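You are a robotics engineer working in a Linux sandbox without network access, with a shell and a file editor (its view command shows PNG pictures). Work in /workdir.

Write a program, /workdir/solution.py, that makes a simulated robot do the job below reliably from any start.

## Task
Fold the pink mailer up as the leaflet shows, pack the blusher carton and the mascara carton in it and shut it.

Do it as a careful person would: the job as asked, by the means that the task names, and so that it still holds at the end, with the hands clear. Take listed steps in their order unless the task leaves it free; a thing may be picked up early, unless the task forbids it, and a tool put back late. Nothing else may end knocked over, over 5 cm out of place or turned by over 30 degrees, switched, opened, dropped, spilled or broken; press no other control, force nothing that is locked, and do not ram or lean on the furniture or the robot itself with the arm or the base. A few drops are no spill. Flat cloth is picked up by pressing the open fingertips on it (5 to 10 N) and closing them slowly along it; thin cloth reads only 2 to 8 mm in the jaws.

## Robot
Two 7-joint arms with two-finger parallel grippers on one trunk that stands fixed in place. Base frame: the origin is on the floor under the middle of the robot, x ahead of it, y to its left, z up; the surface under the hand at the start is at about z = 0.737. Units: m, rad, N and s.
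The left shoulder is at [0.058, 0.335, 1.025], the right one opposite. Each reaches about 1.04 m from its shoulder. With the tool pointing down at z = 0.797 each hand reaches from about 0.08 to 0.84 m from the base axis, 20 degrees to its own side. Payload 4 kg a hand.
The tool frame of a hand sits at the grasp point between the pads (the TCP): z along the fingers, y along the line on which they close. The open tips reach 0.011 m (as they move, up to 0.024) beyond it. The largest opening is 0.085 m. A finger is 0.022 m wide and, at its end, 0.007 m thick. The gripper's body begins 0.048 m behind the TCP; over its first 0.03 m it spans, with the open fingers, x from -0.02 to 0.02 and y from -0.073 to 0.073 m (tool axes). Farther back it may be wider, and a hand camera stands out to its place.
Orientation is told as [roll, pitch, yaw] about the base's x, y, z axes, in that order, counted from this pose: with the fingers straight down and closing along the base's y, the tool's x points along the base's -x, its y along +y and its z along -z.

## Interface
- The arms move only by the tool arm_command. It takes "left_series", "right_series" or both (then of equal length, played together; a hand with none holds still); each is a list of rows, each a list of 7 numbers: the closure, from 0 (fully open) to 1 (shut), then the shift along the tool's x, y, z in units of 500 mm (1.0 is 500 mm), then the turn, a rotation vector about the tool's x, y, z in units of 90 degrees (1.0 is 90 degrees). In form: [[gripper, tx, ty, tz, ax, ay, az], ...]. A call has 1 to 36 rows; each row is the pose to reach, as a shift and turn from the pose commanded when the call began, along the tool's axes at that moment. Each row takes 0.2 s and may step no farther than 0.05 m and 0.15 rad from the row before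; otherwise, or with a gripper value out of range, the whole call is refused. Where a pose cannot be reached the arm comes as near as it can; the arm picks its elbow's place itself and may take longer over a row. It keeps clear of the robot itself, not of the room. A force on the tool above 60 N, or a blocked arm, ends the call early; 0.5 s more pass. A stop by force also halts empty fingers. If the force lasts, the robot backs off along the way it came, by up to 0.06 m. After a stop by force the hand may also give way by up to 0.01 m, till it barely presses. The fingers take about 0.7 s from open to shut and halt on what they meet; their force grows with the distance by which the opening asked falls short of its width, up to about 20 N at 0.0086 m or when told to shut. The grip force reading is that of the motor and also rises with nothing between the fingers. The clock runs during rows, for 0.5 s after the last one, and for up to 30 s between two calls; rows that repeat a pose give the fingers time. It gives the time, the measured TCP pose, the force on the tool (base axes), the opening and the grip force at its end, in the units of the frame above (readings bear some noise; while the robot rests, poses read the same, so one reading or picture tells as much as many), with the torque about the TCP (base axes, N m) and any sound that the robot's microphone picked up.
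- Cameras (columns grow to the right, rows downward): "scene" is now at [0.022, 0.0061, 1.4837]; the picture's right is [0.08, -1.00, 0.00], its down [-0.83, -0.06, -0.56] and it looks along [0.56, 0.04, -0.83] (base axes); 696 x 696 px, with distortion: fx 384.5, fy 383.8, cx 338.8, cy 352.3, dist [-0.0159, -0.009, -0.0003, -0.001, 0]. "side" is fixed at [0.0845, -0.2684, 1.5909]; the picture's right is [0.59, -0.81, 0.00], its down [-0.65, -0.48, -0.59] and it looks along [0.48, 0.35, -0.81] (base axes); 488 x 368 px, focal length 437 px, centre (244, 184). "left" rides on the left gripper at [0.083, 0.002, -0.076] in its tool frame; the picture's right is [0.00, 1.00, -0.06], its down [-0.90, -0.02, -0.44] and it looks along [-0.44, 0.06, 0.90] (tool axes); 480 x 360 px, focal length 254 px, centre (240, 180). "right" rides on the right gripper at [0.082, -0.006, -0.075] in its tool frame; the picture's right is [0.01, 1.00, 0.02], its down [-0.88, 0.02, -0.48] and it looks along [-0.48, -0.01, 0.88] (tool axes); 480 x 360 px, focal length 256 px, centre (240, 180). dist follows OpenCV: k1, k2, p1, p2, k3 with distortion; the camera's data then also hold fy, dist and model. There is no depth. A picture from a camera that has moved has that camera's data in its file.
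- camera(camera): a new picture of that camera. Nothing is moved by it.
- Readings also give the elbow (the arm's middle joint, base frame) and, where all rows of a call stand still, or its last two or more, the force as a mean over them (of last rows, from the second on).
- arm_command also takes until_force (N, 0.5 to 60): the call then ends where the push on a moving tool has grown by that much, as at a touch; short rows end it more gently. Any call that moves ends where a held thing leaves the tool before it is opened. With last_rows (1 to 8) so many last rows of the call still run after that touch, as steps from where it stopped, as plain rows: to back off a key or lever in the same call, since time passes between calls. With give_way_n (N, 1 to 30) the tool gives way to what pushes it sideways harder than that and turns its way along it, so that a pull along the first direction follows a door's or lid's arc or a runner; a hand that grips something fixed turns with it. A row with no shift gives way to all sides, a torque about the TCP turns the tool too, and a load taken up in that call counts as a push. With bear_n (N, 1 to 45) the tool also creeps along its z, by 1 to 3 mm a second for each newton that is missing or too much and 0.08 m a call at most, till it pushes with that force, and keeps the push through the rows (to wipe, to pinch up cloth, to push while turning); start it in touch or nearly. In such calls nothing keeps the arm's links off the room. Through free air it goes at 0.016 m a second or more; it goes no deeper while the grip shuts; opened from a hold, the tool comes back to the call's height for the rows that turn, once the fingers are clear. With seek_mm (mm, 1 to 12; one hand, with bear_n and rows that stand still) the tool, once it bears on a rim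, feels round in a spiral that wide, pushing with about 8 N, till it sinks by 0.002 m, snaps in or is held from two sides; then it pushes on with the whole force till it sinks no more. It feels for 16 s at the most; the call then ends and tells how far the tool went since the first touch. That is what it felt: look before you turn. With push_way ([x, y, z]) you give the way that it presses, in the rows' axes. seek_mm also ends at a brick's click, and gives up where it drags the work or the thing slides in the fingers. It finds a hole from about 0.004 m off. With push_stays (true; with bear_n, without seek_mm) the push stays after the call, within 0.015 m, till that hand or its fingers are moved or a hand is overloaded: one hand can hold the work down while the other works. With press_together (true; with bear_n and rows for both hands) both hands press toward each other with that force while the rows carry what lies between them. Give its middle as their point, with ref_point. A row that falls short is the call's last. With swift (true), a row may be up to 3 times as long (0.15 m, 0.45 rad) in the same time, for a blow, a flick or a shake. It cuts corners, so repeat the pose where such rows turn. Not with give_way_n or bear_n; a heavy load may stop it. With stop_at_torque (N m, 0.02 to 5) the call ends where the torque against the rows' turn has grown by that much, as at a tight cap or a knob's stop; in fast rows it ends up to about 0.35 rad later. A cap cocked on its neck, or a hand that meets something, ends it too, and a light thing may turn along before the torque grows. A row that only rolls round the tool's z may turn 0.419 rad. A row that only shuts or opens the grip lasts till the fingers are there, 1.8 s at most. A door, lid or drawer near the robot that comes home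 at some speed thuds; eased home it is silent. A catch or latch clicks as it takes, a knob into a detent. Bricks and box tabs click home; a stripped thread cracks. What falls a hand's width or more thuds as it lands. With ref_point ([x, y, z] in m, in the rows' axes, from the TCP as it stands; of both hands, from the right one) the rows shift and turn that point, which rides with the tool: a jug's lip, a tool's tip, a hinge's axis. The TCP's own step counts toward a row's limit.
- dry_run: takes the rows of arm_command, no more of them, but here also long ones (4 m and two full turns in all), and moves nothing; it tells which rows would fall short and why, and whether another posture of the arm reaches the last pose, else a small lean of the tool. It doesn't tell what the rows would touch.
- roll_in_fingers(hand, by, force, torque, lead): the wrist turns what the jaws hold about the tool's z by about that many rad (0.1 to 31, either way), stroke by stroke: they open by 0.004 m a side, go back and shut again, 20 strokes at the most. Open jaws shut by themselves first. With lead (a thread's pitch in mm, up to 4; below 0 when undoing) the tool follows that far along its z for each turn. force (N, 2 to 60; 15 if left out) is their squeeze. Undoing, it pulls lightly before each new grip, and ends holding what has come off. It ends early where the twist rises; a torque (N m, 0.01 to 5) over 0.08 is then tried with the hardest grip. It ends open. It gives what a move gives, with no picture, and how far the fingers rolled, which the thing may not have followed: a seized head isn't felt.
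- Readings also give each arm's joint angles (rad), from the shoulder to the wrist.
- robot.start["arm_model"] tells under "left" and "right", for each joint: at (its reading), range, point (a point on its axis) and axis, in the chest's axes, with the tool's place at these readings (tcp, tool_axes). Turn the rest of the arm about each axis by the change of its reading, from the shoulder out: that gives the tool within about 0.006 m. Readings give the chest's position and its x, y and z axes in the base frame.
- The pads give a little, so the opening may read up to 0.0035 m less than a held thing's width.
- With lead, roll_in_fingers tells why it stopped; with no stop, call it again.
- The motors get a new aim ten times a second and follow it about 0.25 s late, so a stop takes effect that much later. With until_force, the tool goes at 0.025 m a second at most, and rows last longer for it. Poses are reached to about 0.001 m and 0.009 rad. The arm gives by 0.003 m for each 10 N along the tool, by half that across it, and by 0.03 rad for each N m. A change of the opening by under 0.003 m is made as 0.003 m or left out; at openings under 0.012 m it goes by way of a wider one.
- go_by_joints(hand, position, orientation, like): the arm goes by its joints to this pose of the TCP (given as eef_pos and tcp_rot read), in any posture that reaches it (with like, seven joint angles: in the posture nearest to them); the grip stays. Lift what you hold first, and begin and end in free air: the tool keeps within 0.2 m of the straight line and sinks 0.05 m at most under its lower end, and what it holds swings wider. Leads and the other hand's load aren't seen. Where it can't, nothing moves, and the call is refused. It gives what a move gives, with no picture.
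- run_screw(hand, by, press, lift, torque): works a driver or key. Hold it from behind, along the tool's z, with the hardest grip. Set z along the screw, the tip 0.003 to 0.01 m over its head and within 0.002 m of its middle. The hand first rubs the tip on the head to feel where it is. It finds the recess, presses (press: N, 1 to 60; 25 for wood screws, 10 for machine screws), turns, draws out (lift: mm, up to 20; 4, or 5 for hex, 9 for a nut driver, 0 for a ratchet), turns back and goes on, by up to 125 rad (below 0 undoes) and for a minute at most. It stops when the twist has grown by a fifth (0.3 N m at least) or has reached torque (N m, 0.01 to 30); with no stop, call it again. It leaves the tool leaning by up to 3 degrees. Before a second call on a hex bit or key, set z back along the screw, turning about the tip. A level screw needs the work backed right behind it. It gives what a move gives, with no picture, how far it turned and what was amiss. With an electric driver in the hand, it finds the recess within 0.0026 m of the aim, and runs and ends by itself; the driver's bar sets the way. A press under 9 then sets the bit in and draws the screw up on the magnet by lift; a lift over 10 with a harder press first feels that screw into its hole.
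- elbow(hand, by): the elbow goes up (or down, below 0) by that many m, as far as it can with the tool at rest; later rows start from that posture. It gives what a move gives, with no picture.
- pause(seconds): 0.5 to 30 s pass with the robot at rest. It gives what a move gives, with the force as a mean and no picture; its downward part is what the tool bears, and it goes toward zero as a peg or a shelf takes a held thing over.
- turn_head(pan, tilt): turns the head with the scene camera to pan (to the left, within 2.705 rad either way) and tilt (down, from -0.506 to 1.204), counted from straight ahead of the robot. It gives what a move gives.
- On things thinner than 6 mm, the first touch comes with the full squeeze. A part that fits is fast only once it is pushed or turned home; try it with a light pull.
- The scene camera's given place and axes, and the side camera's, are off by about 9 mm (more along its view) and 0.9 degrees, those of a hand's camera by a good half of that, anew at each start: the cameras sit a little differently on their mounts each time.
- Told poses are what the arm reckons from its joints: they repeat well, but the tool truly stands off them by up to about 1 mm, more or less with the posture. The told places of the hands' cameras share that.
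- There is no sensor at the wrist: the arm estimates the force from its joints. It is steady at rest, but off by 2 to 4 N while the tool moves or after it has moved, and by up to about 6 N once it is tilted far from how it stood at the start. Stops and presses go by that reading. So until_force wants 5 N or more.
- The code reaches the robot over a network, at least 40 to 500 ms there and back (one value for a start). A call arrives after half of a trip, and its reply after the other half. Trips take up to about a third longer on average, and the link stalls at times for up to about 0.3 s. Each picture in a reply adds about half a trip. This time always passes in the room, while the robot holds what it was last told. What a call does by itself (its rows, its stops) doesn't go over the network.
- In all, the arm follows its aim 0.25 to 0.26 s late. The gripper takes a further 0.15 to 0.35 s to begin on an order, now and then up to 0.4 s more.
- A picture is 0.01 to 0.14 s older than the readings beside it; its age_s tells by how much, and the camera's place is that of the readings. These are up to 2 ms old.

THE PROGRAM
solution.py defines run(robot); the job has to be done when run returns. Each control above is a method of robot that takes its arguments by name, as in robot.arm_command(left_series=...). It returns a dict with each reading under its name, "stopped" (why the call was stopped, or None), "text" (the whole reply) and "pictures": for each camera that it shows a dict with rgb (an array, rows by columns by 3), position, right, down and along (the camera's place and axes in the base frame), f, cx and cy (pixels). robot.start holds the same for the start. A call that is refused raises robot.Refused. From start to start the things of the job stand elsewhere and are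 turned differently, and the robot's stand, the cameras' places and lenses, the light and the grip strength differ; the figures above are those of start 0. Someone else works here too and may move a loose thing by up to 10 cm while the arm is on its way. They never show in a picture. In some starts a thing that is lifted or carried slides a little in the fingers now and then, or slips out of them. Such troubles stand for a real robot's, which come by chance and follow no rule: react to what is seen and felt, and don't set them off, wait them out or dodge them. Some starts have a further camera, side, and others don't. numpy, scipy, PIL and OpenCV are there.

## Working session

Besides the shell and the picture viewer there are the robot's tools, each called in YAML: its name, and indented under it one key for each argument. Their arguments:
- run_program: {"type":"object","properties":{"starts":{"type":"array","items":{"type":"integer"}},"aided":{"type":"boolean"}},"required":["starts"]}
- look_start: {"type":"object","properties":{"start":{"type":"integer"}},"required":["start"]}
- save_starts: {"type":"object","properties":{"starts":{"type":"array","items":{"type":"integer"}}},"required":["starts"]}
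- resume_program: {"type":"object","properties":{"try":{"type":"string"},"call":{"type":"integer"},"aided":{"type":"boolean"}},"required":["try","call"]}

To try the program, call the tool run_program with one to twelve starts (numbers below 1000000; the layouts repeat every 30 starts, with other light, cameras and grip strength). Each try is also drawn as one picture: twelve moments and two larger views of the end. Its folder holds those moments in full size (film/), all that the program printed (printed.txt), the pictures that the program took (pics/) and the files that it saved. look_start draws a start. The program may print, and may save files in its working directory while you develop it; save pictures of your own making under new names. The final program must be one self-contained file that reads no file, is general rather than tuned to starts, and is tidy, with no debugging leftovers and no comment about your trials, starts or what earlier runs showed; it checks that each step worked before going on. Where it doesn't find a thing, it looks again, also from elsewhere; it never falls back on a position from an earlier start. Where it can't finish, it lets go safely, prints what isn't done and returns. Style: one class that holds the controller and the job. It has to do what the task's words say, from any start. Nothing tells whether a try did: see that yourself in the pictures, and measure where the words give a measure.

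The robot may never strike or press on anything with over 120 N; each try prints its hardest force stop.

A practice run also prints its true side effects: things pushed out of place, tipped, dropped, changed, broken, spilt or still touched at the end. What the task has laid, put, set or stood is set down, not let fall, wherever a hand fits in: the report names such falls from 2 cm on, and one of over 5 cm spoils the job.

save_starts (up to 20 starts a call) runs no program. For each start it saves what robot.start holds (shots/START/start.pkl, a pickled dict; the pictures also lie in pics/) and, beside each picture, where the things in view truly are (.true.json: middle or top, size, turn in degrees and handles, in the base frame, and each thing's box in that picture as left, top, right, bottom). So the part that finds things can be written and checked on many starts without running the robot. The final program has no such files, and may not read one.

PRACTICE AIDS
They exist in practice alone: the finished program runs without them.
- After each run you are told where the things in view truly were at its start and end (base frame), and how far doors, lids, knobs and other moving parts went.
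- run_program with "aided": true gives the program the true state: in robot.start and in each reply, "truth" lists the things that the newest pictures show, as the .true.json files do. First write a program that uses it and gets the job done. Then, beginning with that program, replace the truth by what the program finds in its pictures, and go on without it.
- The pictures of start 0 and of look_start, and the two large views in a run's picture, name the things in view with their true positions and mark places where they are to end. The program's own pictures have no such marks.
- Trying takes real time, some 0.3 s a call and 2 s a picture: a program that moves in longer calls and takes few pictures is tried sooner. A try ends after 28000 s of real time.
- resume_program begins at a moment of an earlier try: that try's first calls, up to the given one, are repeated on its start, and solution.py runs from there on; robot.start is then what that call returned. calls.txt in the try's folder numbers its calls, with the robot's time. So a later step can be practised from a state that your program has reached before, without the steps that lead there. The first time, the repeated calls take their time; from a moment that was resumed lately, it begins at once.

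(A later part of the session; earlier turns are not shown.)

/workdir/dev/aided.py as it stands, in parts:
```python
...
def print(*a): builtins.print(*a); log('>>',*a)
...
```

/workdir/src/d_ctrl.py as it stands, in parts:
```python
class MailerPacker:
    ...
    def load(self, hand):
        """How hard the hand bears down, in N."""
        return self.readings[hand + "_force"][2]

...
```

```bash
cd /workdir; for s in 8 13 2; do echo "== $s"; cut -c1-220 runs/038_start$s/log.txt; done
```

```text
== 8
survey [330 -46 735 3] -> [330 -35]  |off [1 -0 0] dz1.0 q 0.97 0.97 0.98 0.97 0.99 0.96 0.99 [25 24]
#26 t30 mailer  |off [1 -1 0] moved [0 -0 -0] q0.99 cf 0.99/1 0.99/0
#45 t86 back wall B=89 LID=-30 lBE=-32 rBE=-32 |off [1 -1 1] moved [-1 -0 -0] q0.97 cf 0.99/0
#55 t100 front wall  |off [1 -1 -0] moved [-1 -1 0] q0.94 B~83 cf 0.99/1
#73 t151 front wall F=90 B=84 lFE=-21 rFE=-21 |off [0 -1 0] moved [2 0 -2] q0.94 cf 0.99/0
#91 t187 left ears F=83 B=80 lFE=85 lBE=85 |off [0 -1 0] moved [0 0 -0] q0.90 F~90 cf 0.89/1
#109 t223 right ears rFE=86 rBE=85 |off [1 -1 0] moved [-1 -0 0] q0.95 F~90 cf 0.90/0
#145 t298 side wall F=88 B=87 lFE=90 lBE=90 lO=90 lT=70 lI=109 |off [-0 -1 0] moved [2 0 -0] q0.89 lT~92 lI~87 cf 0.89/1
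>> Setback: the fold did not take.
#161 t329 side wall  |off [0 -1 0] moved [-0 1 -0] q0.89 lT~92 lI~87 cf 0.85/1
   ! 182 ['heard: click']
#189 t391 side wall lT=73 lI=106 rFE=89 rBE=89 rO=90 rT=94 rI=85 |off [0 0 0] moved [-0 1 -0] q0.86 lT~92 lI~87 rBE~84 cf 0.85/1
#203 t421 left wing B=90 LID=-10 |off [1 -1 -0] moved [-0 3 -0] q0.90 lT~92 lI~87 cf 0.80/1
#218 t449 left wing lW=91 |off [0 -1 0] moved [2 -0 -0] q0.91 lT~92 lI~87 cf 0.95/0
#233 t478 right wing rW=92 |off [0 -1 0] moved [2 0 -0] q0.92 lT~92 lI~87 cf 0.92/0
#252 t511 flap LID=-31 T=46 lT=77 lI=102 |off [1 -0 0] moved [-1 1 0] q0.90 lT~92 lI~87 cf 0.86/1 0.86/2
  mascara scene [48 361] y36 err [-0 1 -0 -2 -1] 
  mascara left [49 361] y36 err [1 1 -0 -2 -0] 
  mascara left [3 -1] y90 err [2 -0 -0 2 -6] 
  mascara left [38 -2] y87 err [3 -0 -3 1 -6] 
#279 t554 mascara  |off [1 -0 0] moved [4 -0 -0] q0.90 lT~92 lI~87 cf 0.92/0
  blusher scene [117 -339] y108 err [0 -1 0 -4 -3] 
  blusher right [113 -340] y108 err [-4 -1 0 1 -4] 
  blusher right [-16 2] y89 err [1 1 -1 1 -1] 
#301 t592 blusher  |off [0 -0 0] moved [0 0 0] q0.90 lT~92 lI~87 cf 0.91/0
>> Setback: the blusher does not lie in its place.
  blusher right [-16 2] y89 err [1 1 -1 1 -1] 
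  blusher right [-10 2] y89 err [2 1 -1 1 -0] 
#321 t618 blusher  |off [1 -0 0] moved [-0 0 0] q0.90 lT~92 lI~87 cf 0.98/0
   ! 325 ['heard: click']
#336 t651 lid LID=92 T=88 lT=93 lI=86 |off [1 -0 0] moved [-5 2 -0] q0.91 cf 0.90/1
>> The mailer is folded, packed and shut.
 mascara[30 -2 13]y90t0 blusher[-12 1 12]y89t0 clicks 2
== 13
survey [393 -61 739 -18] -> [390 -35]  |off [0 -0 -0] dz-0.1 q 0.98 0.98 0.98 0.97 0.99 0.98 0.99 [20 26]
#26 t33 mailer  |off [-0 0 -0] moved [1 -4 -3] q0.99 cf 0.99/0 0.99/0
#45 t92 back wall B=87 LID=-28 lBE=-25 rBE=-25 |off [-0 1 -0] moved [-0 -0 -0] q0.99 cf 0.98/0
#55 t105 front wall  |off [0 0 0] moved [-1 -1 -0] q0.98 cf 0.99/0
#73 t157 front wall F=90 B=84 lFE=-24 rFE=-24 |off [-1 0 -0] moved [3 1 -2] q0.97 cf 0.98/0
#91 t195 left ears F=85 B=79 lFE=83 lBE=86 |off [-0 0 -0] moved [0 -0 -0] q0.88 F~90 cf 0.92/1
#109 t231 right ears rFE=86 rBE=85 |off [-0 1 -0] moved [0 -0 0] q0.88 F~90 cf 0.94/1
#143 t306 side wall F=91 B=87 |off [-0 -0 -0] moved [-1 -1 0] q0.98 cf 0.91/1
>> Setback: a hand found nothing to press on.
   ! 173 ['heard: click']
#178 t382 side wall F=87 lFE=89 lBE=89 lO=90 lT=93 lI=86 |off [-1 0 0] moved [1 -0 -0] q0.95 cf 0.92/1
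   ! 199 ['heard: click']
#205 t442 side wall rFE=89 rBE=89 rO=90 rT=94 rI=85 |off [-1 -0 0] moved [0 0 -0] q0.94 rFE~85 cf 0.94/1
#219 t471 left wing F=89 B=91 LID=-12 |off [-1 1 -0] moved [-0 0 0] q0.96 cf 0.87/2
#234 t502 left wing lW=94 |off [-1 -0 -0] moved [2 -0 0] q0.97 cf 0.99/0
#249 t532 right wing rW=91 |off [-1 0 0] moved [5 2 0] q0.97 cf 0.99/1
#268 t567 flap LID=-33 T=45 |off [-1 1 1] moved [-0 -1 -0] q0.96 cf 0.99/1 0.98/1
  mascara scene [152 343] y85 err [-0 -1 -0 -3 -2] 
  mascara left [153 345] y85 err [1 2 -0 -3 -1] 
  mascara left [7 -3] y90 err [3 -1 -0 1 -6] 
  mascara left [39 -1] y89 err [2 1 -1 -3 -0] 
#295 t613 mascara  |off [-1 0 0] moved [3 -0 0] q0.97 cf 0.99/1
  blusher scene [211 -217] y88 err [2 -1 0 -3 -4] 
  blusher right [208 -216] y87 err [-0 0 0 -0 -1] 
  blusher right [-8 -1] y90 err [2 -1 -0 1 0] 
#316 t648 blusher  |off [-1 0 0] moved [0 -0 -0] q0.95 cf 0.99/1
#332 t684 lid LID=92 T=88 |off [-0 1 0] moved [-2 -6 0] q0.94 cf 0.99/1
>> The mailer is folded, packed and shut.
 mascara[35 -3 12]y90t0 blusher[-10 -2 12]y-90t0 clicks 2
== 2
survey [542 98 735 -31] -> [510 35]  |off [1 -0 -0] dz0.1 q 0.99 0.98 0.97 0.97 0.99 0.98 0.98 [20 23]
#27 t52 mailer  |off [1 -1 -0] moved [12 22 -12] q0.99 cf 0.99/0 0.98/0
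#38 t67 back wall  |off [0 -0 -0] moved [7 8 -5] q0.99 cf 0.99/0
#49 t83 back wall  |off [0 -0 -0] moved [5 4 -3] q1.00 cf 0.99/0
#65 t114 back wall  |off [1 0 -0] moved [-0 1 0] q0.99 cf 0.99/0
>> Setback: the lid did not come up between the fingers.
#85 t176 back wall B=88 LID=-28 lBE=-30 rBE=-30 |off [-0 -1 0] moved [-0 1 0] q0.96 cf 0.99/0
#96 t192 front wall  |off [-0 -0 -0] moved [-9 2 -1] q0.95 cf 0.99/1
#114 t244 front wall F=88 B=84 lFE=-13 rFE=-13 |off [-0 -0 0] moved [3 -1 2] q0.94 cf 0.99/1
#133 t284 left ears F=82 B=78 lFE=84 lBE=87 |off [-1 -0 0] moved [0 -0 0] q0.93 F~90 cf 0.93/2
#152 t323 right ears rFE=86 rBE=84 |off [1 -0 0] moved [-0 -0 -0] q0.95 F~90 cf 0.91/1
#187 t403 side wall B=83 lO=10 lT=91 lI=3 |off [0 -1 0] moved [1 5 -0] q0.91 F~89 lT~54 lI~44 cf 0.94/1
>> Setback: a hand found nothing to press on.
   ! 219 ['stopped in row 3 (right hand): the held thing left the tool; the commanded pose is now the measured one']
#223 t482 side wall B=86 lFE=100 lBE=101 lO=0 lT=145 lI=26 |off [0 -0 0] moved [12 3 -5] q0.93 F~89 lFE~86 lBE~93 lO~6 lT~90 lI~90 cf 0.90/3
>> Setback: a hand found nothing to press on.
#258 t561 side wall F=86 lFE=95 lBE=95 lT=128 lI=47 |off [0 -1 -1] moved [1 0 -0] q0.90 lT~90 lI~90 cf 0.94/3
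>> Setback: a hand found nothing to press on.
#293 t641 side wall lO=4 lT=124 lI=51 |off [0 -1 -0] moved [1 1 -0] q0.89 lT~90 lI~90 cf 0.92/1
>> Setback: a hand found nothing to press on.
>> Stopped: a hand found nothing to press on. Not done: lock the left side wall, lock the right side wall, fold the left wing, fold the right wing, fold the flap, pack the mascara, pack the blusher, shut the lid.
 mascara[177 288 9]y81t0 blusher[181 -299 9]y-103t0 clicks 0
```

```bash
cd /workdir && for s in 0 5 17; do echo "== $s"; cut -c1-200 runs/038_start$s/log.txt | grep -v -E "ears|wing|mailer  " ; done; echo; sed -n '/^#153/,/^#187/p' runs/038_start2/trace.txt | cut -c1-170
```

```text
== 0
survey [434 -46 736 15] -> [432 -34]  |off [0 1 0] dz0.8 q 0.99 0.99 0.98 0.98 0.99 0.99 0.99 [24 23]
#46 t103 back wall B=87 LID=-28 lBE=-26 rBE=-26 |off [-0 1 0] moved [-1 -1 -1] q0.97 cf 0.99/0
#56 t120 front wall  |off [-0 1 -0] moved [-1 0 0] q0.96 cf 0.88/0
#74 t177 front wall F=90 B=84 lFE=-24 rFE=-24 |off [-0 1 0] moved [3 1 -2] q0.95 cf 0.99/0
   ! 137 ['stopped in row 16 (left hand): the held thing left the tool; the commanded pose is now the measured one']
   ! 142 ['heard: click']
#148 t350 side wall F=90 B=88 lFE=89 lBE=89 lO=90 lT=94 lI=85 |off [-1 0 -0] moved [2 -0 -0] q0.94 lT~78 cf 0.91/0
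   ! 169 ['heard: click']
#176 t420 side wall rFE=89 rBE=89 rO=90 rT=94 rI=85 |off [-1 1 -0] moved [-1 -2 -0] q0.91 cf 0.92/1
#239 t562 flap LID=-33 T=46 |off [-1 1 0] moved [0 -1 -0] q0.92 cf 0.88/1 0.89/2
  mascara scene [87 340] y72 err [-0 -1 0 -2 -1] 
  mascara left [88 343] y72 err [1 1 0 -3 -1] 
  mascara left [4 -2] y90 err [3 -0 -0 1 -6] 
  mascara left [35 -2] y89 err [1 -1 -1 -0 -4] 
#266 t617 mascara  |off [-1 1 0] moved [3 0 0] q0.94 cf 0.98/0
  blusher scene [90 -260] y37 err [3 -2 1 -2 -4] 
  blusher right [90 -262] y37 err [3 -4 1 1 -5] 
  blusher right [-14 1] y90 err [2 0 -0 0 -0] 
#288 t657 blusher  |off [-1 1 0] moved [-0 -0 0] q0.95 cf 0.99/0
#304 t698 lid LID=92 T=88 |off [-1 1 0] moved [-1 -5 1] q0.94 cf 0.98/1
>> The mailer is folded, packed and shut.
 mascara[33 -3 13]y-91t0 blusher[-15 0 13]y-91t0 clicks 2
== 5
survey [403 111 735 -12] -> [402 35]  |off [1 -0 0] dz0.1 q 0.99 0.98 0.98 0.98 0.99 0.98 0.99 [22 22]
#47 t93 back wall B=87 LID=-28 lBE=-26 rBE=-26 |off [1 -0 -0] moved [-0 0 0] q0.97 cf 0.99/0
#57 t106 front wall  |off [1 -1 0] moved [1 0 -0] q0.95 cf 0.91/1
#75 t158 front wall F=89 B=84 lFE=-18 rFE=-18 |off [-0 -1 -0] moved [1 -0 2] q0.94 cf 0.99/0
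   ! 143 ['heard: click']
#149 t311 side wall F=89 B=88 lFE=89 lBE=89 lO=90 lT=94 lI=85 |off [-0 -0 -0] moved [1 -1 -0] q0.91 cf 0.93/0
   ! 166 ['stopped in row 13 (right hand): the held thing left the tool; the commanded pose is now the measured one']
   ! 171 ['heard: click']
#178 t375 side wall rFE=89 rBE=89 rO=90 rT=94 rI=85 |off [-1 -1 -0] moved [0 1 -0] q0.89 cf 0.88/1
#241 t500 flap LID=-34 T=46 |off [0 -1 0] moved [0 2 0] q0.92 cf 0.94/2 0.94/3
  mascara scene [119 227] y29 err [-0 -0 -0 -2 -1] 
  mascara left [120 228] y29 err [0 1 0 -3 -0] 
   ! 252 ['stopped in row 10 (left hand): the held thing left the tool; the commanded pose is now the measured one']
#256 t524 mascara  |off [0 -1 0] moved [-0 -0 -0] q0.92 cf 0.97/0
>> Setback: the carton slipped out of the fingers.
  no mascara scene  mascara[22 207 9]y-111t0 blusher[80 -349 9]y-112t0
  mascara scene [19 207] y69 err [-2 1 -0 -3 3] 
  mascara left [21 207] y69 err [0 1 -0 -3 -1] 
  mascara left [2 0] y90 err [2 0 -0 0 -5] 
  mascara left [36 0] y91 err [1 0 1 1 -9] 
#287 t576 mascara  |off [-0 -1 0] moved [6 0 -0] q0.92 cf 0.97/1
  blusher scene [78 -349] y68 err [1 0 -0 0 -2] 
  blusher right [76 -349] y68 err [-1 1 -1 -0 -1] 
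  blusher right [-8 1] y91 err [1 0 0 2 -0] 
#308 t608 blusher  |off [0 -0 0] moved [0 0 0] q0.92 cf 0.97/0
#325 t646 lid B=91 LID=92 T=88 |off [0 -0 0] moved [-3 10 0] q0.93 cf 0.98/0
>> The mailer is folded, packed and shut.
 mascara[29 1 12]y-90t0 blusher[-10 1 12]y-90t0 clicks 2
== 17
survey [433 64 730 3] -> [433 35]  |off [0 -0 0] dz0.2 q 0.99 0.99 0.97 0.97 0.99 0.99 0.99 [22 21]
#46 t98 back wall B=88 LID=-28 lBE=-28 rBE=-28 |off [0 0 -0] moved [-1 0 0] q0.97 cf 0.99/0
#56 t112 front wall  |off [0 -0 -0] moved [-0 -1 0] q0.96 cf 0.99/1
#74 t165 front wall F=88 B=84 lFE=-13 rFE=-13 |off [0 0 0] moved [3 -2 3] q0.93 cf 0.99/0
   ! 142 ['heard: click']
#148 t322 side wall F=87 B=88 lFE=89 lBE=89 lO=90 lT=94 lI=85 |off [0 0 1] moved [1 0 -0] q0.92 lFE~85 lT~78 cf 0.94/1
   ! 169 ['heard: click']
#176 t386 side wall rBE=89 rO=90 rT=94 rI=85 |off [0 1 -0] moved [-0 -1 -0] q0.88 cf 0.89/1
#239 t510 flap LID=-34 T=46 |off [0 0 -0] moved [-1 1 0] q0.90 cf 0.97/1 0.97/2
  mascara scene [123 220] y149 err [-1 -1 0 -2 -2] 
  mascara left [123 221] y149 err [-1 0 0 -3 -1] 
  mascara left [2 1] y90 err [2 0 0 0 -6] 
  mascara left [34 1] y91 err [-1 0 1 -0 -5] 
#266 t561 mascara  |off [0 0 -0] moved [2 0 -0] q0.92 cf 0.99/1
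  blusher scene [83 -318] y86 err [0 0 -0 -4 -4] 
  blusher right [84 -318] y85 err [1 -1 -1 -0 -4] 
  blusher right [-11 -0] y91 err [2 0 1 -0 -1] 
#287 t597 blusher  |off [-0 0 -0] moved [0 0 0] q0.92 cf 0.99/1
#304 t636 lid B=91 LID=92 T=88 |off [1 1 -0] moved [-2 8 -1] q0.90 cf 0.99/1
>> The mailer is folded, packed and shut.
 mascara[33 2 12]y-90t0 blusher[-12 0 11]y-90t0 clicks 2

#153 t326 side wall L[1 190 189] g0.0/25 f[0 2 1] R[9 92 104] g85.0/0 f[-1 -0 -1]  |off [1 -0 0]
#155 t329 side wall L[1 190 189] g0.0/25 f[-0 2 1] R[9 92 18] g85.0/0 f[-1 -1 1]  |off [1 -0 0]
#156 t331 side wall L[0 190 189] g0.0/24 f[0 2 1] R[10 92 3] g85.0/1 f[-3 3 16]  |off [1 -0 0]
#157 t332 side wall L[0 190 189] g0.0/25 f[-0 2 1] R[10 92 3] g85.0/1 f[-4 3 19]  |off [1 -0 0]
#158 t335 side wall L[30 86 37] g44.0/0 f[-0 1 -0] R[10 92 3] g85.0/1 f[-4 3 19]  |off [1 -0 0]
#159 t337 side wall L[30 85 35] g3.2/26 f[-1 -1 2] R[10 92 3] g85.0/1 f[-4 3 19] lBE=90 |off [1 -0 0]
#160 t339 side wall L[24 85 30] g2.7/25 f[1 -1 5] R[10 92 3] g85.0/1 f[-4 3 19] B=93 |off [1 -0 0]
#161 t341 side wall L[22 86 30] g44.0/0 f[1 1 -0] R[10 92 3] g85.0/1 f[-4 3 19] B=89 lBE=87 |off [1 -0 0]
#162 t342 side wall L[22 86 85] g44.0/0 f[-0 2 0] R[10 92 3] g85.0/1 f[-3 3 19]  |off [1 -0 0]
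#163 t344 side wall L[-25 86 36] g44.0/0 f[0 0 0] R[10 92 3] g85.0/1 f[-4 3 19]  |off [1 -0 0]
#164 t347 side wall L[-25 86 34] g3.2/26 f[0 -0 1] R[10 92 3] g85.0/0 f[-3 3 19] lFE=89 |off [1 -0 0]
#165 t348 side wall L[-19 86 28] g3.2/26 f[-3 1 4] R[10 92 3] g85.0/1 f[-4 3 19] F=93 |off [1 -0 0]
#166 t350 side wall L[-18 86 30] g44.0/0 f[0 -1 1] R[10 92 3] g85.0/1 f[-4 3 18] F=88 lFE=84 |off [1 -0 0]
#167 t352 side wall L[-18 86 84] g44.0/0 f[0 0 1] R[10 92 3] g85.0/1 f[-4 3 19]  |off [1 -0 0]
#168 t354 side wall L[-17 186 89] g85.0/0 f[0 -0 0] R[10 92 3] g85.0/1 f[-4 3 19]  |off [1 -0 0]
#169 t357 side wall L[-16 187 17] g85.0/0 f[-1 2 1] R[10 92 3] g85.0/1 f[-4 2 19]  |off [1 -0 0]
#170 t359 side wall L[-16 178 2] g85.0/0 f[0 11 1] R[10 92 3] g85.0/0 f[-4 2 19]  |off [1 -0 0]
#171 t360 side wall L[-16 177 10] g85.0/0 f[-1 9 -0] R[10 92 3] g85.0/1 f[-4 3 19] lT=4 lI=5 |off [2 -0 0]
#172 t365 side wall L[-23 56 108] g85.0/0 f[0 3 1] R[11 92 3] g85.0/1 f[-4 3 18] lT=75 lI=13 |off [2 -0 -1]
#173 t368 side wall L[-23 52 95] g28.4/0 f[-0 1 1] R[11 92 3] g85.0/1 f[-4 3 19]  |off [2 -0 -1]
#174 t370 side wall L[-22 20 50] g28.4/0 f[0 1 1] R[11 92 3] g85.0/2 f[-4 3 19] lO=16 |off [2 -0 -1]
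#175 t375 side wall L[-23 21 50] g28.4/0 f[1 2 2] R[11 92 3] g85.0/1 f[-4 3 19]  |off [2 -0 -1]
#176 t377 side wall L[-23 119 141] g28.4/0 f[0 1 1] R[11 92 3] g85.0/2 f[-4 3 19] lT=39 lI=1 |off [2 -0 -1]
#177 t381 side wall L[2 162 52] g47.3/0 f[1 3 5] R[11 92 3] g85.0/1 f[-4 3 18] lO=-0 lT=61 lI=8 |off [2 -0 -1]
#178 t384 side wall L[2 72 62] g42.8/0 f[-2 1 2] R[11 92 3] g85.0/1 f[-3 2 18] lO=5 lT=125 lI=11 |off [2 -0 -1]
#179 t388 side wall L[2 76 16] g30.8/0 f[1 -0 3] R[11 92 3] g85.0/1 f[-4 2 18] lFE=102 lBE=102 lO=-0 lT=152 |off [2 -0 -1]
#180 t393 side wall L[2 81 17] g4.1/26 f[0 -7 7] R[11 90 3] g85.0/1 f[-2 -0 16] F=84 B=84 |off [2 4 0]
#181 t397 side wall L[2 84 15] g32.8/0 f[0 -3 2] R[11 90 3] g85.0/2 f[-2 -0 16]  |off [2 4 0]
#182 t399 side wall L[2 84 76] g0.0/22 f[1 1 0] R[11 90 3] g85.0/2 f[-2 -0 16] lFE=84 lBE=87 lO=10 lT=91 lI=3 |off [2 4 0]
#183 t400 side wall L[2 84 57] g0.0/23 f[0 1 1] R[11 90 3] g85.0/2 f[-2 -0 16]  |off [2 4 0]
#184 t403 side wall L[1 191 191] g0.0/23 f[-0 1 1] R[-1 191 190] g0.0/25 f[-0 -0 -1]  |off [2 4 0]
#188 t406 side wall L[-1 187 190] g0.0/23 f[0 1 0] R[9 92 104] g85.0/0 f[-0 -1 -0]  |off [0 -1 0]
#190 t409 side wall L[-1 186 190] g0.0/23 f[0 0 0] R[9 92 17] g85.0/0 f[-1 -0 -0]  |off [0 -1 0]
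#191 t411 side wall L[-1 186 190] g0.0/23 f[0 1 1] R[9 92 3] g85.0/1 f[-4 3 15]  |off [0 -1 0]
#192 t412 side wall L[-1 186 190] g0.0/23 f[0 1 0] R[9 92 3] g85.0/1 f[-5 4 20]  |off [0 -1 0]
#193 t414 side wall L[29 86 36] g44.4/0 f[-1 1 1] R[10 91 3] g85.0/1 f[-5 3 20]  |off [0 -1 0]
#194 t416 side wall L[29 85 35] g2.7/26 f[-0 -2 1] R[10 91 3] g85.0/1 f[-5 3 20] lBE=90 |off [-1 -1 0]
#195 t418 side wall L[25 85 31] g2.7/27 f[5 -4 4] R[10 91 3] g85.0/1 f[-4 3 20] B=93 |off [0 -1 0]
#196 t420 side wall L[22 87 30] g44.0/0 f[-1 1 0] R[10 91 3] g85.0/1 f[-5 3 20] B=89 lBE=87 lT=83 |off [0 -1 0]
#197 t422 side wall L[22 87 85] g44.0/0 f[-1 2 0] R[10 91 3] g85.0/1 f[-5 3 20]  |off [0 -1 0]
#198 t424 side wall L[-25 86 36] g44.0/0 f[1 1 1] R[10 91 3] g85.0/0 f[-4 3 20]  |off [0 -1 0]
#199 t426 side wall L[-25 86 34] g3.2/26 f[0 -2 1] R[10 91 3] g85.0/2 f[-4 2 20] lFE=89 |off [0 -1 0]
#200 t428 side wall L[-19 86 29] g3.2/25 f[-5 -0 4] R[10 91 3] g85.0/1 f[-4 2 20] F=93 |off [0 0 -1]
#201 t430 side wall L[-18 86 30] g44.0/0 f[-1 0 1] R[10 91 3] g85.0/1 f[-4 2 20] F=88 lFE=84 |off [0 0 -1]
#202 t431 side wall L[-18 86 85] g44.0/0 f[0 0 -0] R[10 91 3] g85.0/1 f[-4 2 20]  |off [0 0 -1]
#203 t433 side wall L[-16 187 90] g85.0/0 f[0 1 -0] R[10 91 3] g85.0/1 f[-4 2 20]  |off [0 0 -1]
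#204 t436 side wall L[-17 187 16] g85.0/0 f[-1 1 1] R[10 91 3] g85.0/1 f[-4 2 20] lO=3 lT=78 |off [0 0 -1]
#205 t438 side wall L[-16 171 6] g85.0/1 f[-4 2 10] R[10 91 3] g85.0/1 f[-4 2 19] lO=-0 lT=89 |off [0 0 -1]
#206 t440 side wall L[-17 172 18] g85.0/0 f[-8 4 17] R[13 91 3] g85.0/2 f[1 1 15] lT=82 |off [13 2 -6]
#207 t445 side wall L[-23 56 108] g85.0/0 f[0 1 1] R[13 90 2] g85.0/2 f[1 1 16]  |off [12 2 -6]
#208 t447 side wall L[-23 52 95] g28.1/0 f[0 1 0] R[13 90 2] g85.0/2 f[1 1 16]  |off [12 2 -6]
#209 t450 side wall L[-23 20 50] g28.1/0 f[0 2 2] R[13 90 2] g85.0/3 f[1 1 16] lO=7 |off [12 2 -6]
#210 t455 side wall L[-22 21 50] g28.1/0 f[-0 1 2] R[13 90 2] g85.0/3 f[1 1 16]  |off [12 2 -6]
#211 t457 side wall L[-24 118 141] g28.1/0 f[0 0 0] R[13 90 2] g85.0/3 f[1 1 16]  |off [12 2 -6]
#212 t460 side wall L[2 161 52] g42.8/1 f[-0 1 4] R[13 90 2] g85.0/2 f[1 0 17] lO=-0 lT=96 |off [12 2 -6]
#213 t463 side wall L[2 72 61] g42.3/0 f[-0 2 2] R[13 90 2] g85.0/3 f[1 -0 16] lFE=92 lBE=92 lO=15 lT=134 lI=6 |off [12 2 -6]
#214 t467 side wall L[2 78 16] g29.6/0 f[0 1 6] R[13 90 2] g85.0/3 f[0 0 16] lFE=102 lBE=102 lO=-0 lT=157 lI=11 |off [12 2 -6]
#215 t472 side wall L[4 86 16] g6.5/30 f[1 1 8] R[13 91 2] g85.0/3 f[1 0 16] F=84 lFE=94 lBE=95 lT=137 lI=34 |off [12 2 -6]
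#216 t475 side wall L[3 86 14] g29.6/0 f[-0 1 1] R[13 91 2] g85.0/3 f[1 -0 17] lFE=100 lBE=101 lT=145 lI=27 |off [12 2 -5]
#217 t477 side wall L[1 84 76] g0.0/25 f[0 0 0] R[13 90 2] g85.0/2 f[1 0 17]  |off [12 2 -5]
#218 t478 side wall L[3 84 59] g0.0/21 f[-0 1 4] R[13 91 2] g85.0/2 f[1 0 17] B=86 |off [12 2 -5]
#219 t479 side wall L[2 84 76] g0.0/25 f[-0 0 -0] R[6 93 53] g85.0/0 f[1 -1 -2]  |off [12 2 -5]
#220 t482 side wall L[-0 190 190] g0.0/25 f[0 1 2] R[-1 190 190] g0.0/25 f[-1 -1 -1]  |off [12 2 -5]
#224 t486 side wall L[-28 186 190] g0.0/25 f[0 2 1] R[10 92 104] g85.0/0 f[-2 0 -1]  |off [0 -0 0]
#226 t489 side wall L[-28 185 190] g0.0/25 f[0 2 2] R[9 91 18] g85.0/0 f[-2 -1 2]  |off [0 -0 0]
#227 t491 side wall L[-28 185 190] g0.0/25 f[1 2 2] R[10 91 3] g85.0/0 f[-4 1 14]  |off [0 -0 0]
#228 t492 side wall L[-28 185 190] g0.0/25 f[0 2 2] R[10 91 3] g85.0/1 f[-5 2 20]  |off [0 -0 0]
#229 t495 side wall L[28 86 37] g44.0/0 f[-0 1 -0] R[10 91 3] g85.0/1 f[-5 2 20]  |off [0 -0 0]
#230 t497 side wall L[27 83 36] g4.1/27 f[-0 -3 2] R[10 91 3] g85.0/1 f[-4 1 19] lFE=94 lBE=94 lT=136 lI=35 |off [0 -0 0]
#231 t499 side wall L[25 84 32] g3.6/26 f[5 -1 5] R[10 90 3] g85.0/2 f[-4 1 19] B=93 lT=117 lI=60 |off [1 -0 -1]
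#232 t501 side wall L[20 86 30] g44.0/0 f[1 1 2] R[10 90 3] g85.0/1 f[-4 1 19] B=89 lFE=89 lBE=89 lO=3 lT=119 lI=37 |off [1 -0 -1]
#233 t502 side wall L[19 86 86] g44.0/0 f[-1 2 1] R[10 90 3] g85.0/2 f[-4 1 19] lFE=84 lO=7 lI=29 |off [1 -0 -1]
#234 t504 side wall L[-27 85 37] g44.0/1 f[1 2 1] R[10 90 3] g85.0/2 f[-4 0 19] lT=114 lI=33 |off [1 -0 -1]
#235 t507 side wall L[-27 86 36] g2.7/26 f[-2 3 3] R[10 90 3] g85.0/1 f[-4 0 19] F=81 lFE=90 lT=120 |off [1 -0 -1]
#236 t508 side wall L[-21 86 31] g3.2/25 f[-2 1 6] R[10 90 3] g85.0/1 f[-4 1 19] F=93 lO=1 lI=38 |off [0 -0 -1]
#237 t511 side wall L[-19 86 31] g44.0/1 f[1 2 2] R[10 90 3] g85.0/1 f[-4 0 19] F=88 lT=118 |off [0 -0 -1]
#238 t512 side wall L[-20 86 85] g44.0/0 f[1 1 1] R[10 90 3] g85.0/2 f[-4 0 19] lFE=84 lO=7 lI=29 |off [0 -0 -1]
#239 t514 side wall L[-18 186 90] g84.8/0 f[1 -0 0] R[10 90 3] g85.0/1 f[-4 1 19] lT=94 |off [0 -0 -1]
#240 t516 side wall L[-19 185 17] g85.0/0 f[-1 1 2] R[10 90 3] g85.0/1 f[-4 0 19] lO=-0 lT=111 |off [0 -0 -1]
#241 t518 side wall L[-18 173 4] g85.0/0 f[1 5 6] R[10 90 3] g85.0/1 f[-4 0 19] lFE=95 lBE=95 lT=136 lI=35 |off [0 -0 -1]
#242 t520 side wall L[-18 172 10] g85.0/0 f[0 3 2] R[10 90 3] g85.0/1 f[-4 -0 18]  |off [1 -0 -1]
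#243 t525 side wall L[-25 55 107] g84.8/0 f[1 2 1] R[10 90 3] g85.0/1 f[-3 0 19]  |off [1 -0 -1]
#244 t527 side wall L[-25 52 96] g28.1/0 f[0 2 1] R[10 90 3] g85.0/1 f[-4 0 19]  |off [1 -0 -1]
#245 t530 side wall L[-25 20 50] g28.1/0 f[0 0 1] R[10 90 3] g85.0/2 f[-4 0 19]  |off [1 -0 -1]
#246 t535 side wall L[-25 20 50] g28.1/0 f[0 0 1] R[10 90 3] g85.0/1 f[-4 0 19]  |off [1 -0 -1]
#247 t537 side wall L[-26 118 140] g28.1/0 f[0 2 -0] R[10 90 3] g85.0/1 f[-3 0 19]  |off [1 -0 -1]
#248 t540 side wall L[-1 160 50] g42.3/0 f[0 2 1] R[10 90 3] g85.0/1 f[-4 0 19] lT=134 |off [1 -0 -1]
#249 t543 side wall L[-1 71 61] g42.3/0 f[-1 0 1] R[10 90 3] g85.0/1 f[-4 -0 19]  |off [1 -0 -1]
#250 t547 side wall L[-0 77 16] g29.6/1 f[-0 3 3] R[10 90 3] g85.0/1 f[-3 0 19] lI=38 |off [1 -0 -1]
#251 t552 side wall L[0 83 13] g3.2/26 f[-1 -2 3] R[10 90 3] g85.0/2 f[-3 0 19] B=86 lT=123 lI=53 |off [1 -0 -1]
#252 t555 side wall L[0 85 13] g29.9/0 f[-1 1 0] R[10 90 3] g85.0/1 f[-3 -0 19] lT=128 lI=48 |off [1 -0 -1]
#253 t556 side wall L[-0 83 76] g0.0/25 f[0 -0 1] R[10 90 3] g85.0/1 f[-3 0 19]  |off [1 -0 -1]
#254 t558 side wall L[0 84 57] g0.0/25 f[-0 1 2] R[10 90 3] g85.0/1 f[-3 0 19]  |off [1 -0 -1]
#255 t561 side wall L[0 190 189] g0.0/25 f[0 0 0] R[-1 189 189] g0.0/25 f[0 0 0]  |off [1 -0 -1]
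#259 t565 side wall L[-2 190 189] g0.0/25 f[0 2 1] R[9 93 103] g85.0/0 f[-2 -1 -1]  |off [0 -1 -1]
#261 t569 side wall L[-2 190 189] g0.0/25 f[0 2 1] R[9 92 18] g85.0/0 f[-2 -0 -0]  |off [0 -1 -1]
#262 t570 side wall L[-2 190 190] g0.0/25 f[-0 2 1] R[9 91 3] g85.0/0 f[-6 4 13]  |off [0 -1 -1]
#263 t571 side wall L[-2 190 190] g0.0/25 f[-0 2 1] R[10 91 3] g85.0/1 f[-8 5 20]  |off [0 -1 -1]
#264 t575 side wall L[27 86 37] g44.4/0 f[-1 1 0] R[10 90 3] g85.0/1 f[-7 4 20]  |off [0 -1 -1]
#265 t577 side wall L[28 85 36] g3.6/26 f[-2 -1 3] R[10 90 3] g85.0/1 f[-7 4 20] lFE=92 lBE=92 lT=112 lI=64 |off [0 -1 -1]
#266 t578 side wall L[25 84 32] g3.2/26 f[6 -1 5] R[10 90 3] g85.0/0 f[-7 4 20] B=93 lI=69 |off [0 0 -1]
#267 t580 side wall L[20 86 30] g44.0/0 f[-1 1 0] R[10 90 3] g85.0/2 f[-7 4 20] B=90 lBE=95 lO=6 lT=122 lI=54 |off [0 0 -1]
#268 t582 side wall L[20 86 85] g44.0/0 f[-1 2 0] R[10 90 3] g85.0/1 f[-7 4 20]  |off [0 0 -1]
#269 t584 side wall L[-27 86 36] g44.0/0 f[-1 2 2] R[10 90 3] g85.0/1 f[-7 4 20] F=81 |off [0 0 -1]
#270 t586 side wall L[-27 85 35] g3.2/26 f[-3 -0 2] R[10 90 3] g85.0/1 f[-7 3 20] lO=-0 lT=116 lI=60 |off [0 0 -1]
#271 t587 side wall L[-22 86 31] g2.7/26 f[-5 -0 9] R[10 90 3] g85.0/1 f[-6 3 20] F=89 lBE=90 lT=124 |off [1 0 -1]
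#272 t590 side wall L[-20 86 30] g44.0/0 f[0 0 0] R[10 90 3] g85.0/2 f[-6 3 20] lI=58 |off [1 0 -1]
#273 t592 side wall L[-20 85 85] g44.0/0 f[0 -0 0] R[10 90 3] g85.0/1 f[-6 3 20]  |off [1 0 -1]
#274 t593 side wall L[-18 186 90] g85.0/0 f[-1 1 0] R[10 90 3] g85.0/2 f[-7 3 20]  |off [1 0 -1]
#275 t596 side wall L[-19 186 16] g85.0/0 f[1 1 1] R[10 90 3] g85.0/1 f[-6 3 20] B=87 |off [1 0 -1]
#276 t598 side wall L[-19 172 3] g85.0/0 f[-0 3 2] R[10 90 3] g85.0/2 f[-6 3 20] lFE=95 lBE=95 lT=131 lI=50 |off [1 0 -1]
#277 t599 side wall L[-18 171 10] g85.0/0 f[-1 0 2] R[10 90 3] g85.0/1 f[-7 3 20]  |off [1 0 -1]
#278 t604 side wall L[-25 55 108] g85.0/0 f[0 2 -0] R[10 90 3] g85.0/1 f[-6 2 20]  |off [1 0 -1]
#279 t607 side wall L[-25 52 96] g28.4/0 f[-0 0 1] R[10 90 3] g85.0/1 f[-6 3 20]  |off [1 0 -1]
#280 t609 side wall L[-26 21 50] g28.4/0 f[1 2 0] R[10 90 3] g85.0/1 f[-6 2 20]  |off [1 0 -1]
#281 t614 side wall L[-26 21 50] g28.4/0 f[1 2 0] R[10 90 3] g85.0/1 f[-6 3 20]  |off [1 0 -1]
#282 t616 side wall L[-25 118 141] g28.4/0 f[0 1 -0] R[10 90 3] g85.0/1 f[-6 2 20]  |off [1 0 -1]
#283 t619 side wall L[-0 160 51] g42.3/0 f[-0 3 2] R[10 90 3] g85.0/1 f[-6 2 19]  |off [1 0 -1]
#284 t622 side wall L[0 72 61] g42.3/0 f[-1 1 -1] R[10 90 3] g85.0/2 f[-6 2 19]  |off [1 0 -1]
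#285 t627 side wall L[-0 77 15] g29.2/0 f[-0 -0 0] R[10 90 3] g85.0/1 f[-6 2 19]  |off [1 0 -1]
#286 t632 side wall L[0 84 14] g3.2/26 f[1 -3 3] R[10 90 3] g85.0/1 f[-5 2 18] F=86 lT=116 lI=59 |off [1 0 -1]
#287 t634 side wall L[-0 86 14] g29.9/0 f[-0 -0 1] R[10 90 3] g85.0/1 f[-6 2 18] lO=4 lT=124 lI=51 |off [1 0 -1]
#288 t636 side wall L[0 83 76] g0.0/25 f[-0 1 1] R[10 90 3] g85.0/1 f[-6 2 18]  |off [1 0 -1]
#289 t638 side wall L[-0 84 57] g0.0/25 f[-0 2 0] R[10 90 3] g85.0/1 f[-5 2 18]  |off [1 0 -1]
#290 t641 side wall L[-0 190 189] g0.0/25 f[-0 1 2] R[-1 189 189] g0.0/25 f[-1 0 1]  |off [1 0 -1]
#294 t644 side wall L[0 191 189] g0.0/25 f[-1 2 1] R[-1 190 190] g0.0/25 f[-1 -0 1]  |off [0 -1 -0]
```

```bash
cd /workdir && cat > tr.sh <<'E'
#!/bin/sh
# tr.sh run from to hand(L|R)
awk -v a=$2 -v b=$3 '{n=substr($1,2)+0; if(n>=a&&n<=b)print}' runs/$1/trace.txt | if [ "$4" = L ]; then sed -E 's/ R\[[^]]*\] g[^ ]* f\[[^]]*\]//'; elif [ "$4" = R ]; then sed -E 's/ L\[[^]]*\] g[^ ]* f\[[^]]*\]//'; else cat; fi | sed -E 's/ t[0-9]+ [a-z ]+ ([LR]\[)/ \1/' | cut -c1-170
E
chmod +x tr.sh; ./tr.sh 038_start17 126 143 L; echo; ./tr.sh 038_start13 124 130 L; echo;  ./tr.sh 038_start8 124 158 L; echo; ./tr.sh 038_start2 54 61; ./tr.sh 038_start2 71 76
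```

```text
#126 L[-19 85 84] g44.0/0 f[1 1 0]  |off [1 1 0]
#127 L[-18 187 89] g85.0/0 f[-1 -0 0]  |off [1 1 0]
#128 L[-17 186 15] g84.9/0 f[-1 -2 2]  |off [1 1 0]
#129 L[-17 177 2] g85.0/1 f[1 10 6]  |off [1 1 0]
#130 L[-16 176 9] g85.0/1 f[-2 10 3] lT=4 lI=4 |off [2 0 0]
#131 L[-24 55 107] g85.0/1 f[-0 3 2] lO=45 lT=70 lI=12 |off [2 0 0]
#132 L[-24 52 95] g28.5/0 f[0 1 3] lO=61 lT=76 |off [2 0 0]
#133 L[-24 20 50] g28.5/0 f[-1 1 4] lFE=89 lBE=89 lO=85 lT=82 lI=42 |off [2 0 0]
#134 L[-24 20 49] g27.9/0 f[-1 -0 2]  |off [2 0 0]
#135 L[-24 118 139] g28.5/0 f[-0 -0 1] lFE=86 lT=45 lI=21 |off [2 0 0]
#136 L[1 160 50] g41.5/0 f[-2 3 2] lBE=84 lO=47 |off [2 0 0]
#137 L[0 71 61] g41.8/1 f[-0 2 1] lFE=89 lBE=89 lO=89 lT=60 lI=25 |off [2 0 0]
#138 L[-0 77 14] g29.1/0 f[-0 -1 3] lT=98 lI=62 |off [2 0 0]
#139 L[0 85 14] g9.3/28 f[-1 1 5] lT=69 lI=111 |off [2 0 0]
#140 L[0 85 12] g30.4/0 f[-1 1 2] lT=76 lI=103 |off [2 0 0]
#141 L[0 83 75] g0.0/26 f[-2 2 1]  |off [2 0 0]
#142 L[-0 82 65] g0.0/22 f[-3 1 19] lT=94 lI=85 |off [2 0 0]
#143 L[-0 82 65] g0.0/22 f[-4 2 22]  |off [2 0 0]

#124 L[-17 187 90] g85.0/0 f[1 -0 0]  |off [-1 1 -0]
#125 L[-16 186 17] g85.0/0 f[0 0 2]  |off [-1 1 -0]
#126 L[-16 178 2] g85.0/1 f[2 13 3]  |off [-1 1 -0]
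#127 L[-15 177 9] g85.0/0 f[-0 10 2]  |off [-1 -1 -0]
#128 L[-23 55 108] g85.0/0 f[2 -1 1]  |off [-1 -1 -0]
#129 L[-23 52 95] g28.1/0 f[1 0 -0]  |off [-1 -1 -0]
#130 L[-23 21 50] g28.1/0 f[2 -1 1]  |off [-1 -1 -0]

#124 L[-19 86 84] g44.1/0 f[-1 1 -1]  |off [2 1 0]
#125 L[-17 187 89] g84.8/0 f[0 2 -2]  |off [2 1 0]
#126 L[-18 187 15] g84.8/0 f[1 2 -2]  |off [2 1 0]
#127 L[-17 178 2] g85.0/3 f[1 12 3]  |off [2 1 0]
#128 L[-17 176 9] g85.0/2 f[-2 8 2] lT=4 lI=4 |off [2 0 0]
#129 L[-24 56 107] g84.8/1 f[-0 1 -1] lO=46 lT=70 lI=10 |off [2 0 0]
#130 L[-24 52 94] g27.9/0 f[1 1 0] lO=63 lT=76 |off [2 0 0]
#131 L[-24 21 49] g27.9/0 f[-0 2 -1] lFE=89 lBE=89 lO=88 lT=99 lI=23 |off [2 0 0]
#132 L[-24 21 49] g27.9/0 f[1 2 -1]  |off [2 0 0]
#133 L[-25 119 140] g27.9/0 f[1 1 -3] lFE=85 lT=56 lI=11 |off [2 0 0]
#134 L[1 161 50] g42.4/0 f[0 3 -0] lBE=85 lO=49 |off [2 0 0]
#135 L[1 72 60] g42.4/0 f[0 2 -2] lFE=90 lBE=90 lO=90 lT=72 |off [2 0 0]
#136 L[1 77 14] g30.4/1 f[2 -1 -1] lT=98 lI=61 |off [2 0 0]
#137 L[2 85 13] g9.2/37 f[1 -0 3] lT=62 lI=118 |off [2 0 0]
#138 L[1 86 12] g30.0/0 f[3 1 -0] lT=69 lI=109 |off [2 0 0]
#139 L[0 84 75] g0.0/28 f[-0 0 -2]  |off [2 0 0]
#140 L[1 83 68] g0.0/26 f[-4 2 22]  |off [2 0 0]
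#141 L[1 84 95] g0.0/28 f[-3 1 -2]  |off [2 0 0]
#142 L[1 190 189] g0.0/28 f[1 2 -3]  |off [2 -1 0]
#146 L[-2 190 189] g0.0/28 f[1 2 -3]  |off [-0 -1 0]
#148 L[-2 190 189] g0.0/28 f[1 2 -3]  |off [-0 -1 0]
#149 L[-2 190 189] g0.0/28 f[1 1 -3]  |off [-0 -1 0]
#150 L[0 161 49] g41.6/0 f[1 2 -3]  |off [-0 -1 0]
#151 L[1 71 59] g41.6/0 f[1 2 -5]  |off [-0 -1 0]
#152 L[1 77 14] g27.9/0 f[-0 2 0] lT=76 lI=87 |off [-0 -0 0]
#153 L[1 85 13] g9.2/37 f[-1 -3 0] F=87 lT=62 lI=118 |off [-0 -0 0]
#154 L[1 86 13] g30.4/0 f[-1 1 -2] lT=70 lI=108 |off [-0 -0 0]
#155 L[1 85 75] g0.0/26 f[-0 3 -2]  |off [-0 -0 0]
#156 L[1 84 68] g0.0/26 f[-2 7 20]  |off [-0 -0 0]
#157 L[1 84 96] g0.0/26 f[2 1 -5]  |off [-0 -0 0]
#158 L[1 190 189] g0.0/26 f[1 2 -2]  |off [-0 -0 0]

#54 L[171 87 91] g84.8/0 f[-1 1 -1] R[-34 50 5] g85.0/1 f[-5 2 17]  |off [0 -0 -0]
#55 L[171 87 91] g84.8/0 f[-1 1 -0] R[-34 50 5] g85.0/2 f[-6 3 24]  |off [0 -0 -0]
#56 L[171 89 18] g84.8/0 f[1 -0 2] R[-34 50 5] g85.0/1 f[-6 3 24]  |off [0 -0 -0]
#57 L[160 85 5] g85.0/2 f[5 2 0] R[-34 50 5] g85.0/1 f[-6 3 24]  |off [0 -0 -0]
#58 L[157 82 13] g85.0/1 f[0 1 2] R[-34 50 5] g85.0/1 f[-6 3 23]  |off [0 1 -0]
#59 L[44 103 120] g24.5/0 f[-1 1 1] R[-34 50 5] g85.0/1 f[-6 2 24]  |off [0 1 -0]
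#60 L[48 103 120] g14.5/0 f[-1 1 1] R[-34 49 5] g85.0/1 f[-6 2 23]  |off [0 1 -0]
#61 L[55 103 120] g0.0/25 f[-2 0 1] R[-34 49 5] g85.0/1 f[-6 2 23]  |off [0 1 -0]
#71 L[171 87 91] g85.0/0 f[-1 0 2] R[-34 50 5] g85.0/0 f[-3 5 22]  |off [1 0 -0]
#72 L[171 88 18] g85.0/0 f[1 0 1] R[-34 50 5] g85.0/1 f[-3 5 22]  |off [1 0 -0]
#73 L[161 85 4] g85.0/0 f[5 2 -1] R[-34 50 5] g85.0/1 f[-3 5 22]  |off [1 0 -0]
#74 L[159 84 12] g85.0/0 f[2 3 -1] R[-34 50 5] g85.0/1 f[-3 4 22] B=3 |off [-0 0 1]
#75 L[44 102 120] g25.7/0 f[-0 1 2] R[-34 49 5] g85.0/1 f[-2 3 21] B=84 LID=6 lW=4 |off [-0 0 1]
#76 L[49 103 120] g14.8/1 f[1 1 1] R[-34 49 5] g85.0/1 f[-2 4 21]  |off [-0 0 1]
```

```bash
cd /workdir && python - <<'E'
import pickle
for run,a,b in (('038_start2',170,178),('038_start17',129,136),('038_start13',125,129)):
  H=pickle.load(open(f'runs/{run}/hist.pkl','rb'))
  for h in H:
    if a<=h['n']<=b:
        print(h['n'],h['control'],{t['name'][12:]:t['now'] for t in h.get('truth') or [] if 'left' in t['name'] and 'wall' in t['name']})
E
ls runs/038_start2 runs/038_start2/film; ls runs/038_start2/pics | sed -n 1,400p | grep png | tr '\n' ' ' | cut -c1-1500
```

```text
170 arm_command {'left inner wall': 0.0, 'left wall top': 0.3, 'left outer wall': -0.0}
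171 arm_command {'left inner wall': 4.7, 'left wall top': 4.4, 'left outer wall': -0.0}
172 arm_command {'left inner wall': 12.7, 'left wall top': 75.3}
173 arm_command {}
174 arm_command {'left outer wall': 16.2}
175 pause {'left outer wall': 16.2}
176 arm_command {'left inner wall': 1.4, 'left wall top': 38.6}
177 arm_command {'left inner wall': 7.6, 'left wall top': 61.1, 'left outer wall': -0.0}
178 arm_command {'left inner wall': 11.3, 'left outer wall': 5.0, 'left wall top': 124.9}
129 arm_command {'left inner wall': -0.0, 'left wall top': 0.3, 'left outer wall': -0.0}
130 arm_command {'left inner wall': 4.4, 'left wall top': 4.4, 'left outer wall': 0.0}
131 arm_command {'left inner wall': 12.4, 'left wall top': 69.8, 'left outer wall': 45.3}
132 arm_command {'left inner wall': 11.7, 'left wall top': 76.1, 'left outer wall': 61.3}
133 arm_command {'left inner wall': 41.5, 'left wall top': 82.3, 'left outer wall': 85.4}
134 pause {'left inner wall': 41.5, 'left wall top': 82.6, 'left outer wall': 85.6}
135 arm_command {'left inner wall': 21.4, 'left wall top': 44.7}
136 arm_command {'left wall top': 44.7, 'left inner wall': 21.4, 'left outer wall': 47.0}
125 arm_command {'left inner wall': -0.0, 'left wall top': 0.5, 'left outer wall': -0.0}
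126 arm_command {'left inner wall': -0.0, 'left wall top': 0.4, 'left outer wall': -0.0}
127 arm_command {'left inner wall': 0.2, 'left wall top': 0.1, 'left outer wall': 0.0}
128 arm_command {}
129 arm_command {}
runs/038_start2:
calls.txt
film
film.png
hist.pkl
log.txt
marks.pkl
pics
printed.txt
solution.py
trace.txt

runs/038_start2/film:
00_0s.png
01_43s.png
02_78s.png
03_114s.png
04_177s.png
05_238s.png
06_320s.png
07_403s.png
08_479s.png
09_513s.png
10_596s.png
11_644s.png
000_left.png 000_right.png 000_scene.png 000_side.png 005_scene.png 006_left.png 007_right.png 009_left.png 010_right.png 013_left.png 014_right.png 016_left.png 017_right.png 020_scene.png 024_scene.png 029_scene.png 030_left.png 031_right.png 034_scene.png 042_scene.png 043_left.png 044_right.png 046_scene.png 054_scene.png 055_left.png 056_right.png 060_scene.png 074_scene.png 075_left.png 076_right.png 080_scene.png 099_scene.png 100_left.png 101_right.png 103_scene.png 111_scene.png 112_left.png 113_right.png 116_scene.png 131_scene.png 132_left.png 133_right.png 135_scene.png 152_scene.png 153_left.png 154_right.png 156_scene.png 173_scene.png 174_left.png 175_right.png 177_scene.png 211_scene.png 212_left.png 213_right.png 215_scene.png 250_scene.png 251_left.png 252_right.png 254_scene.png 287_scene.png 288_left.png 289_right.png 291_scene.png 324_scene.png 325_left.png 326_right.png 
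```

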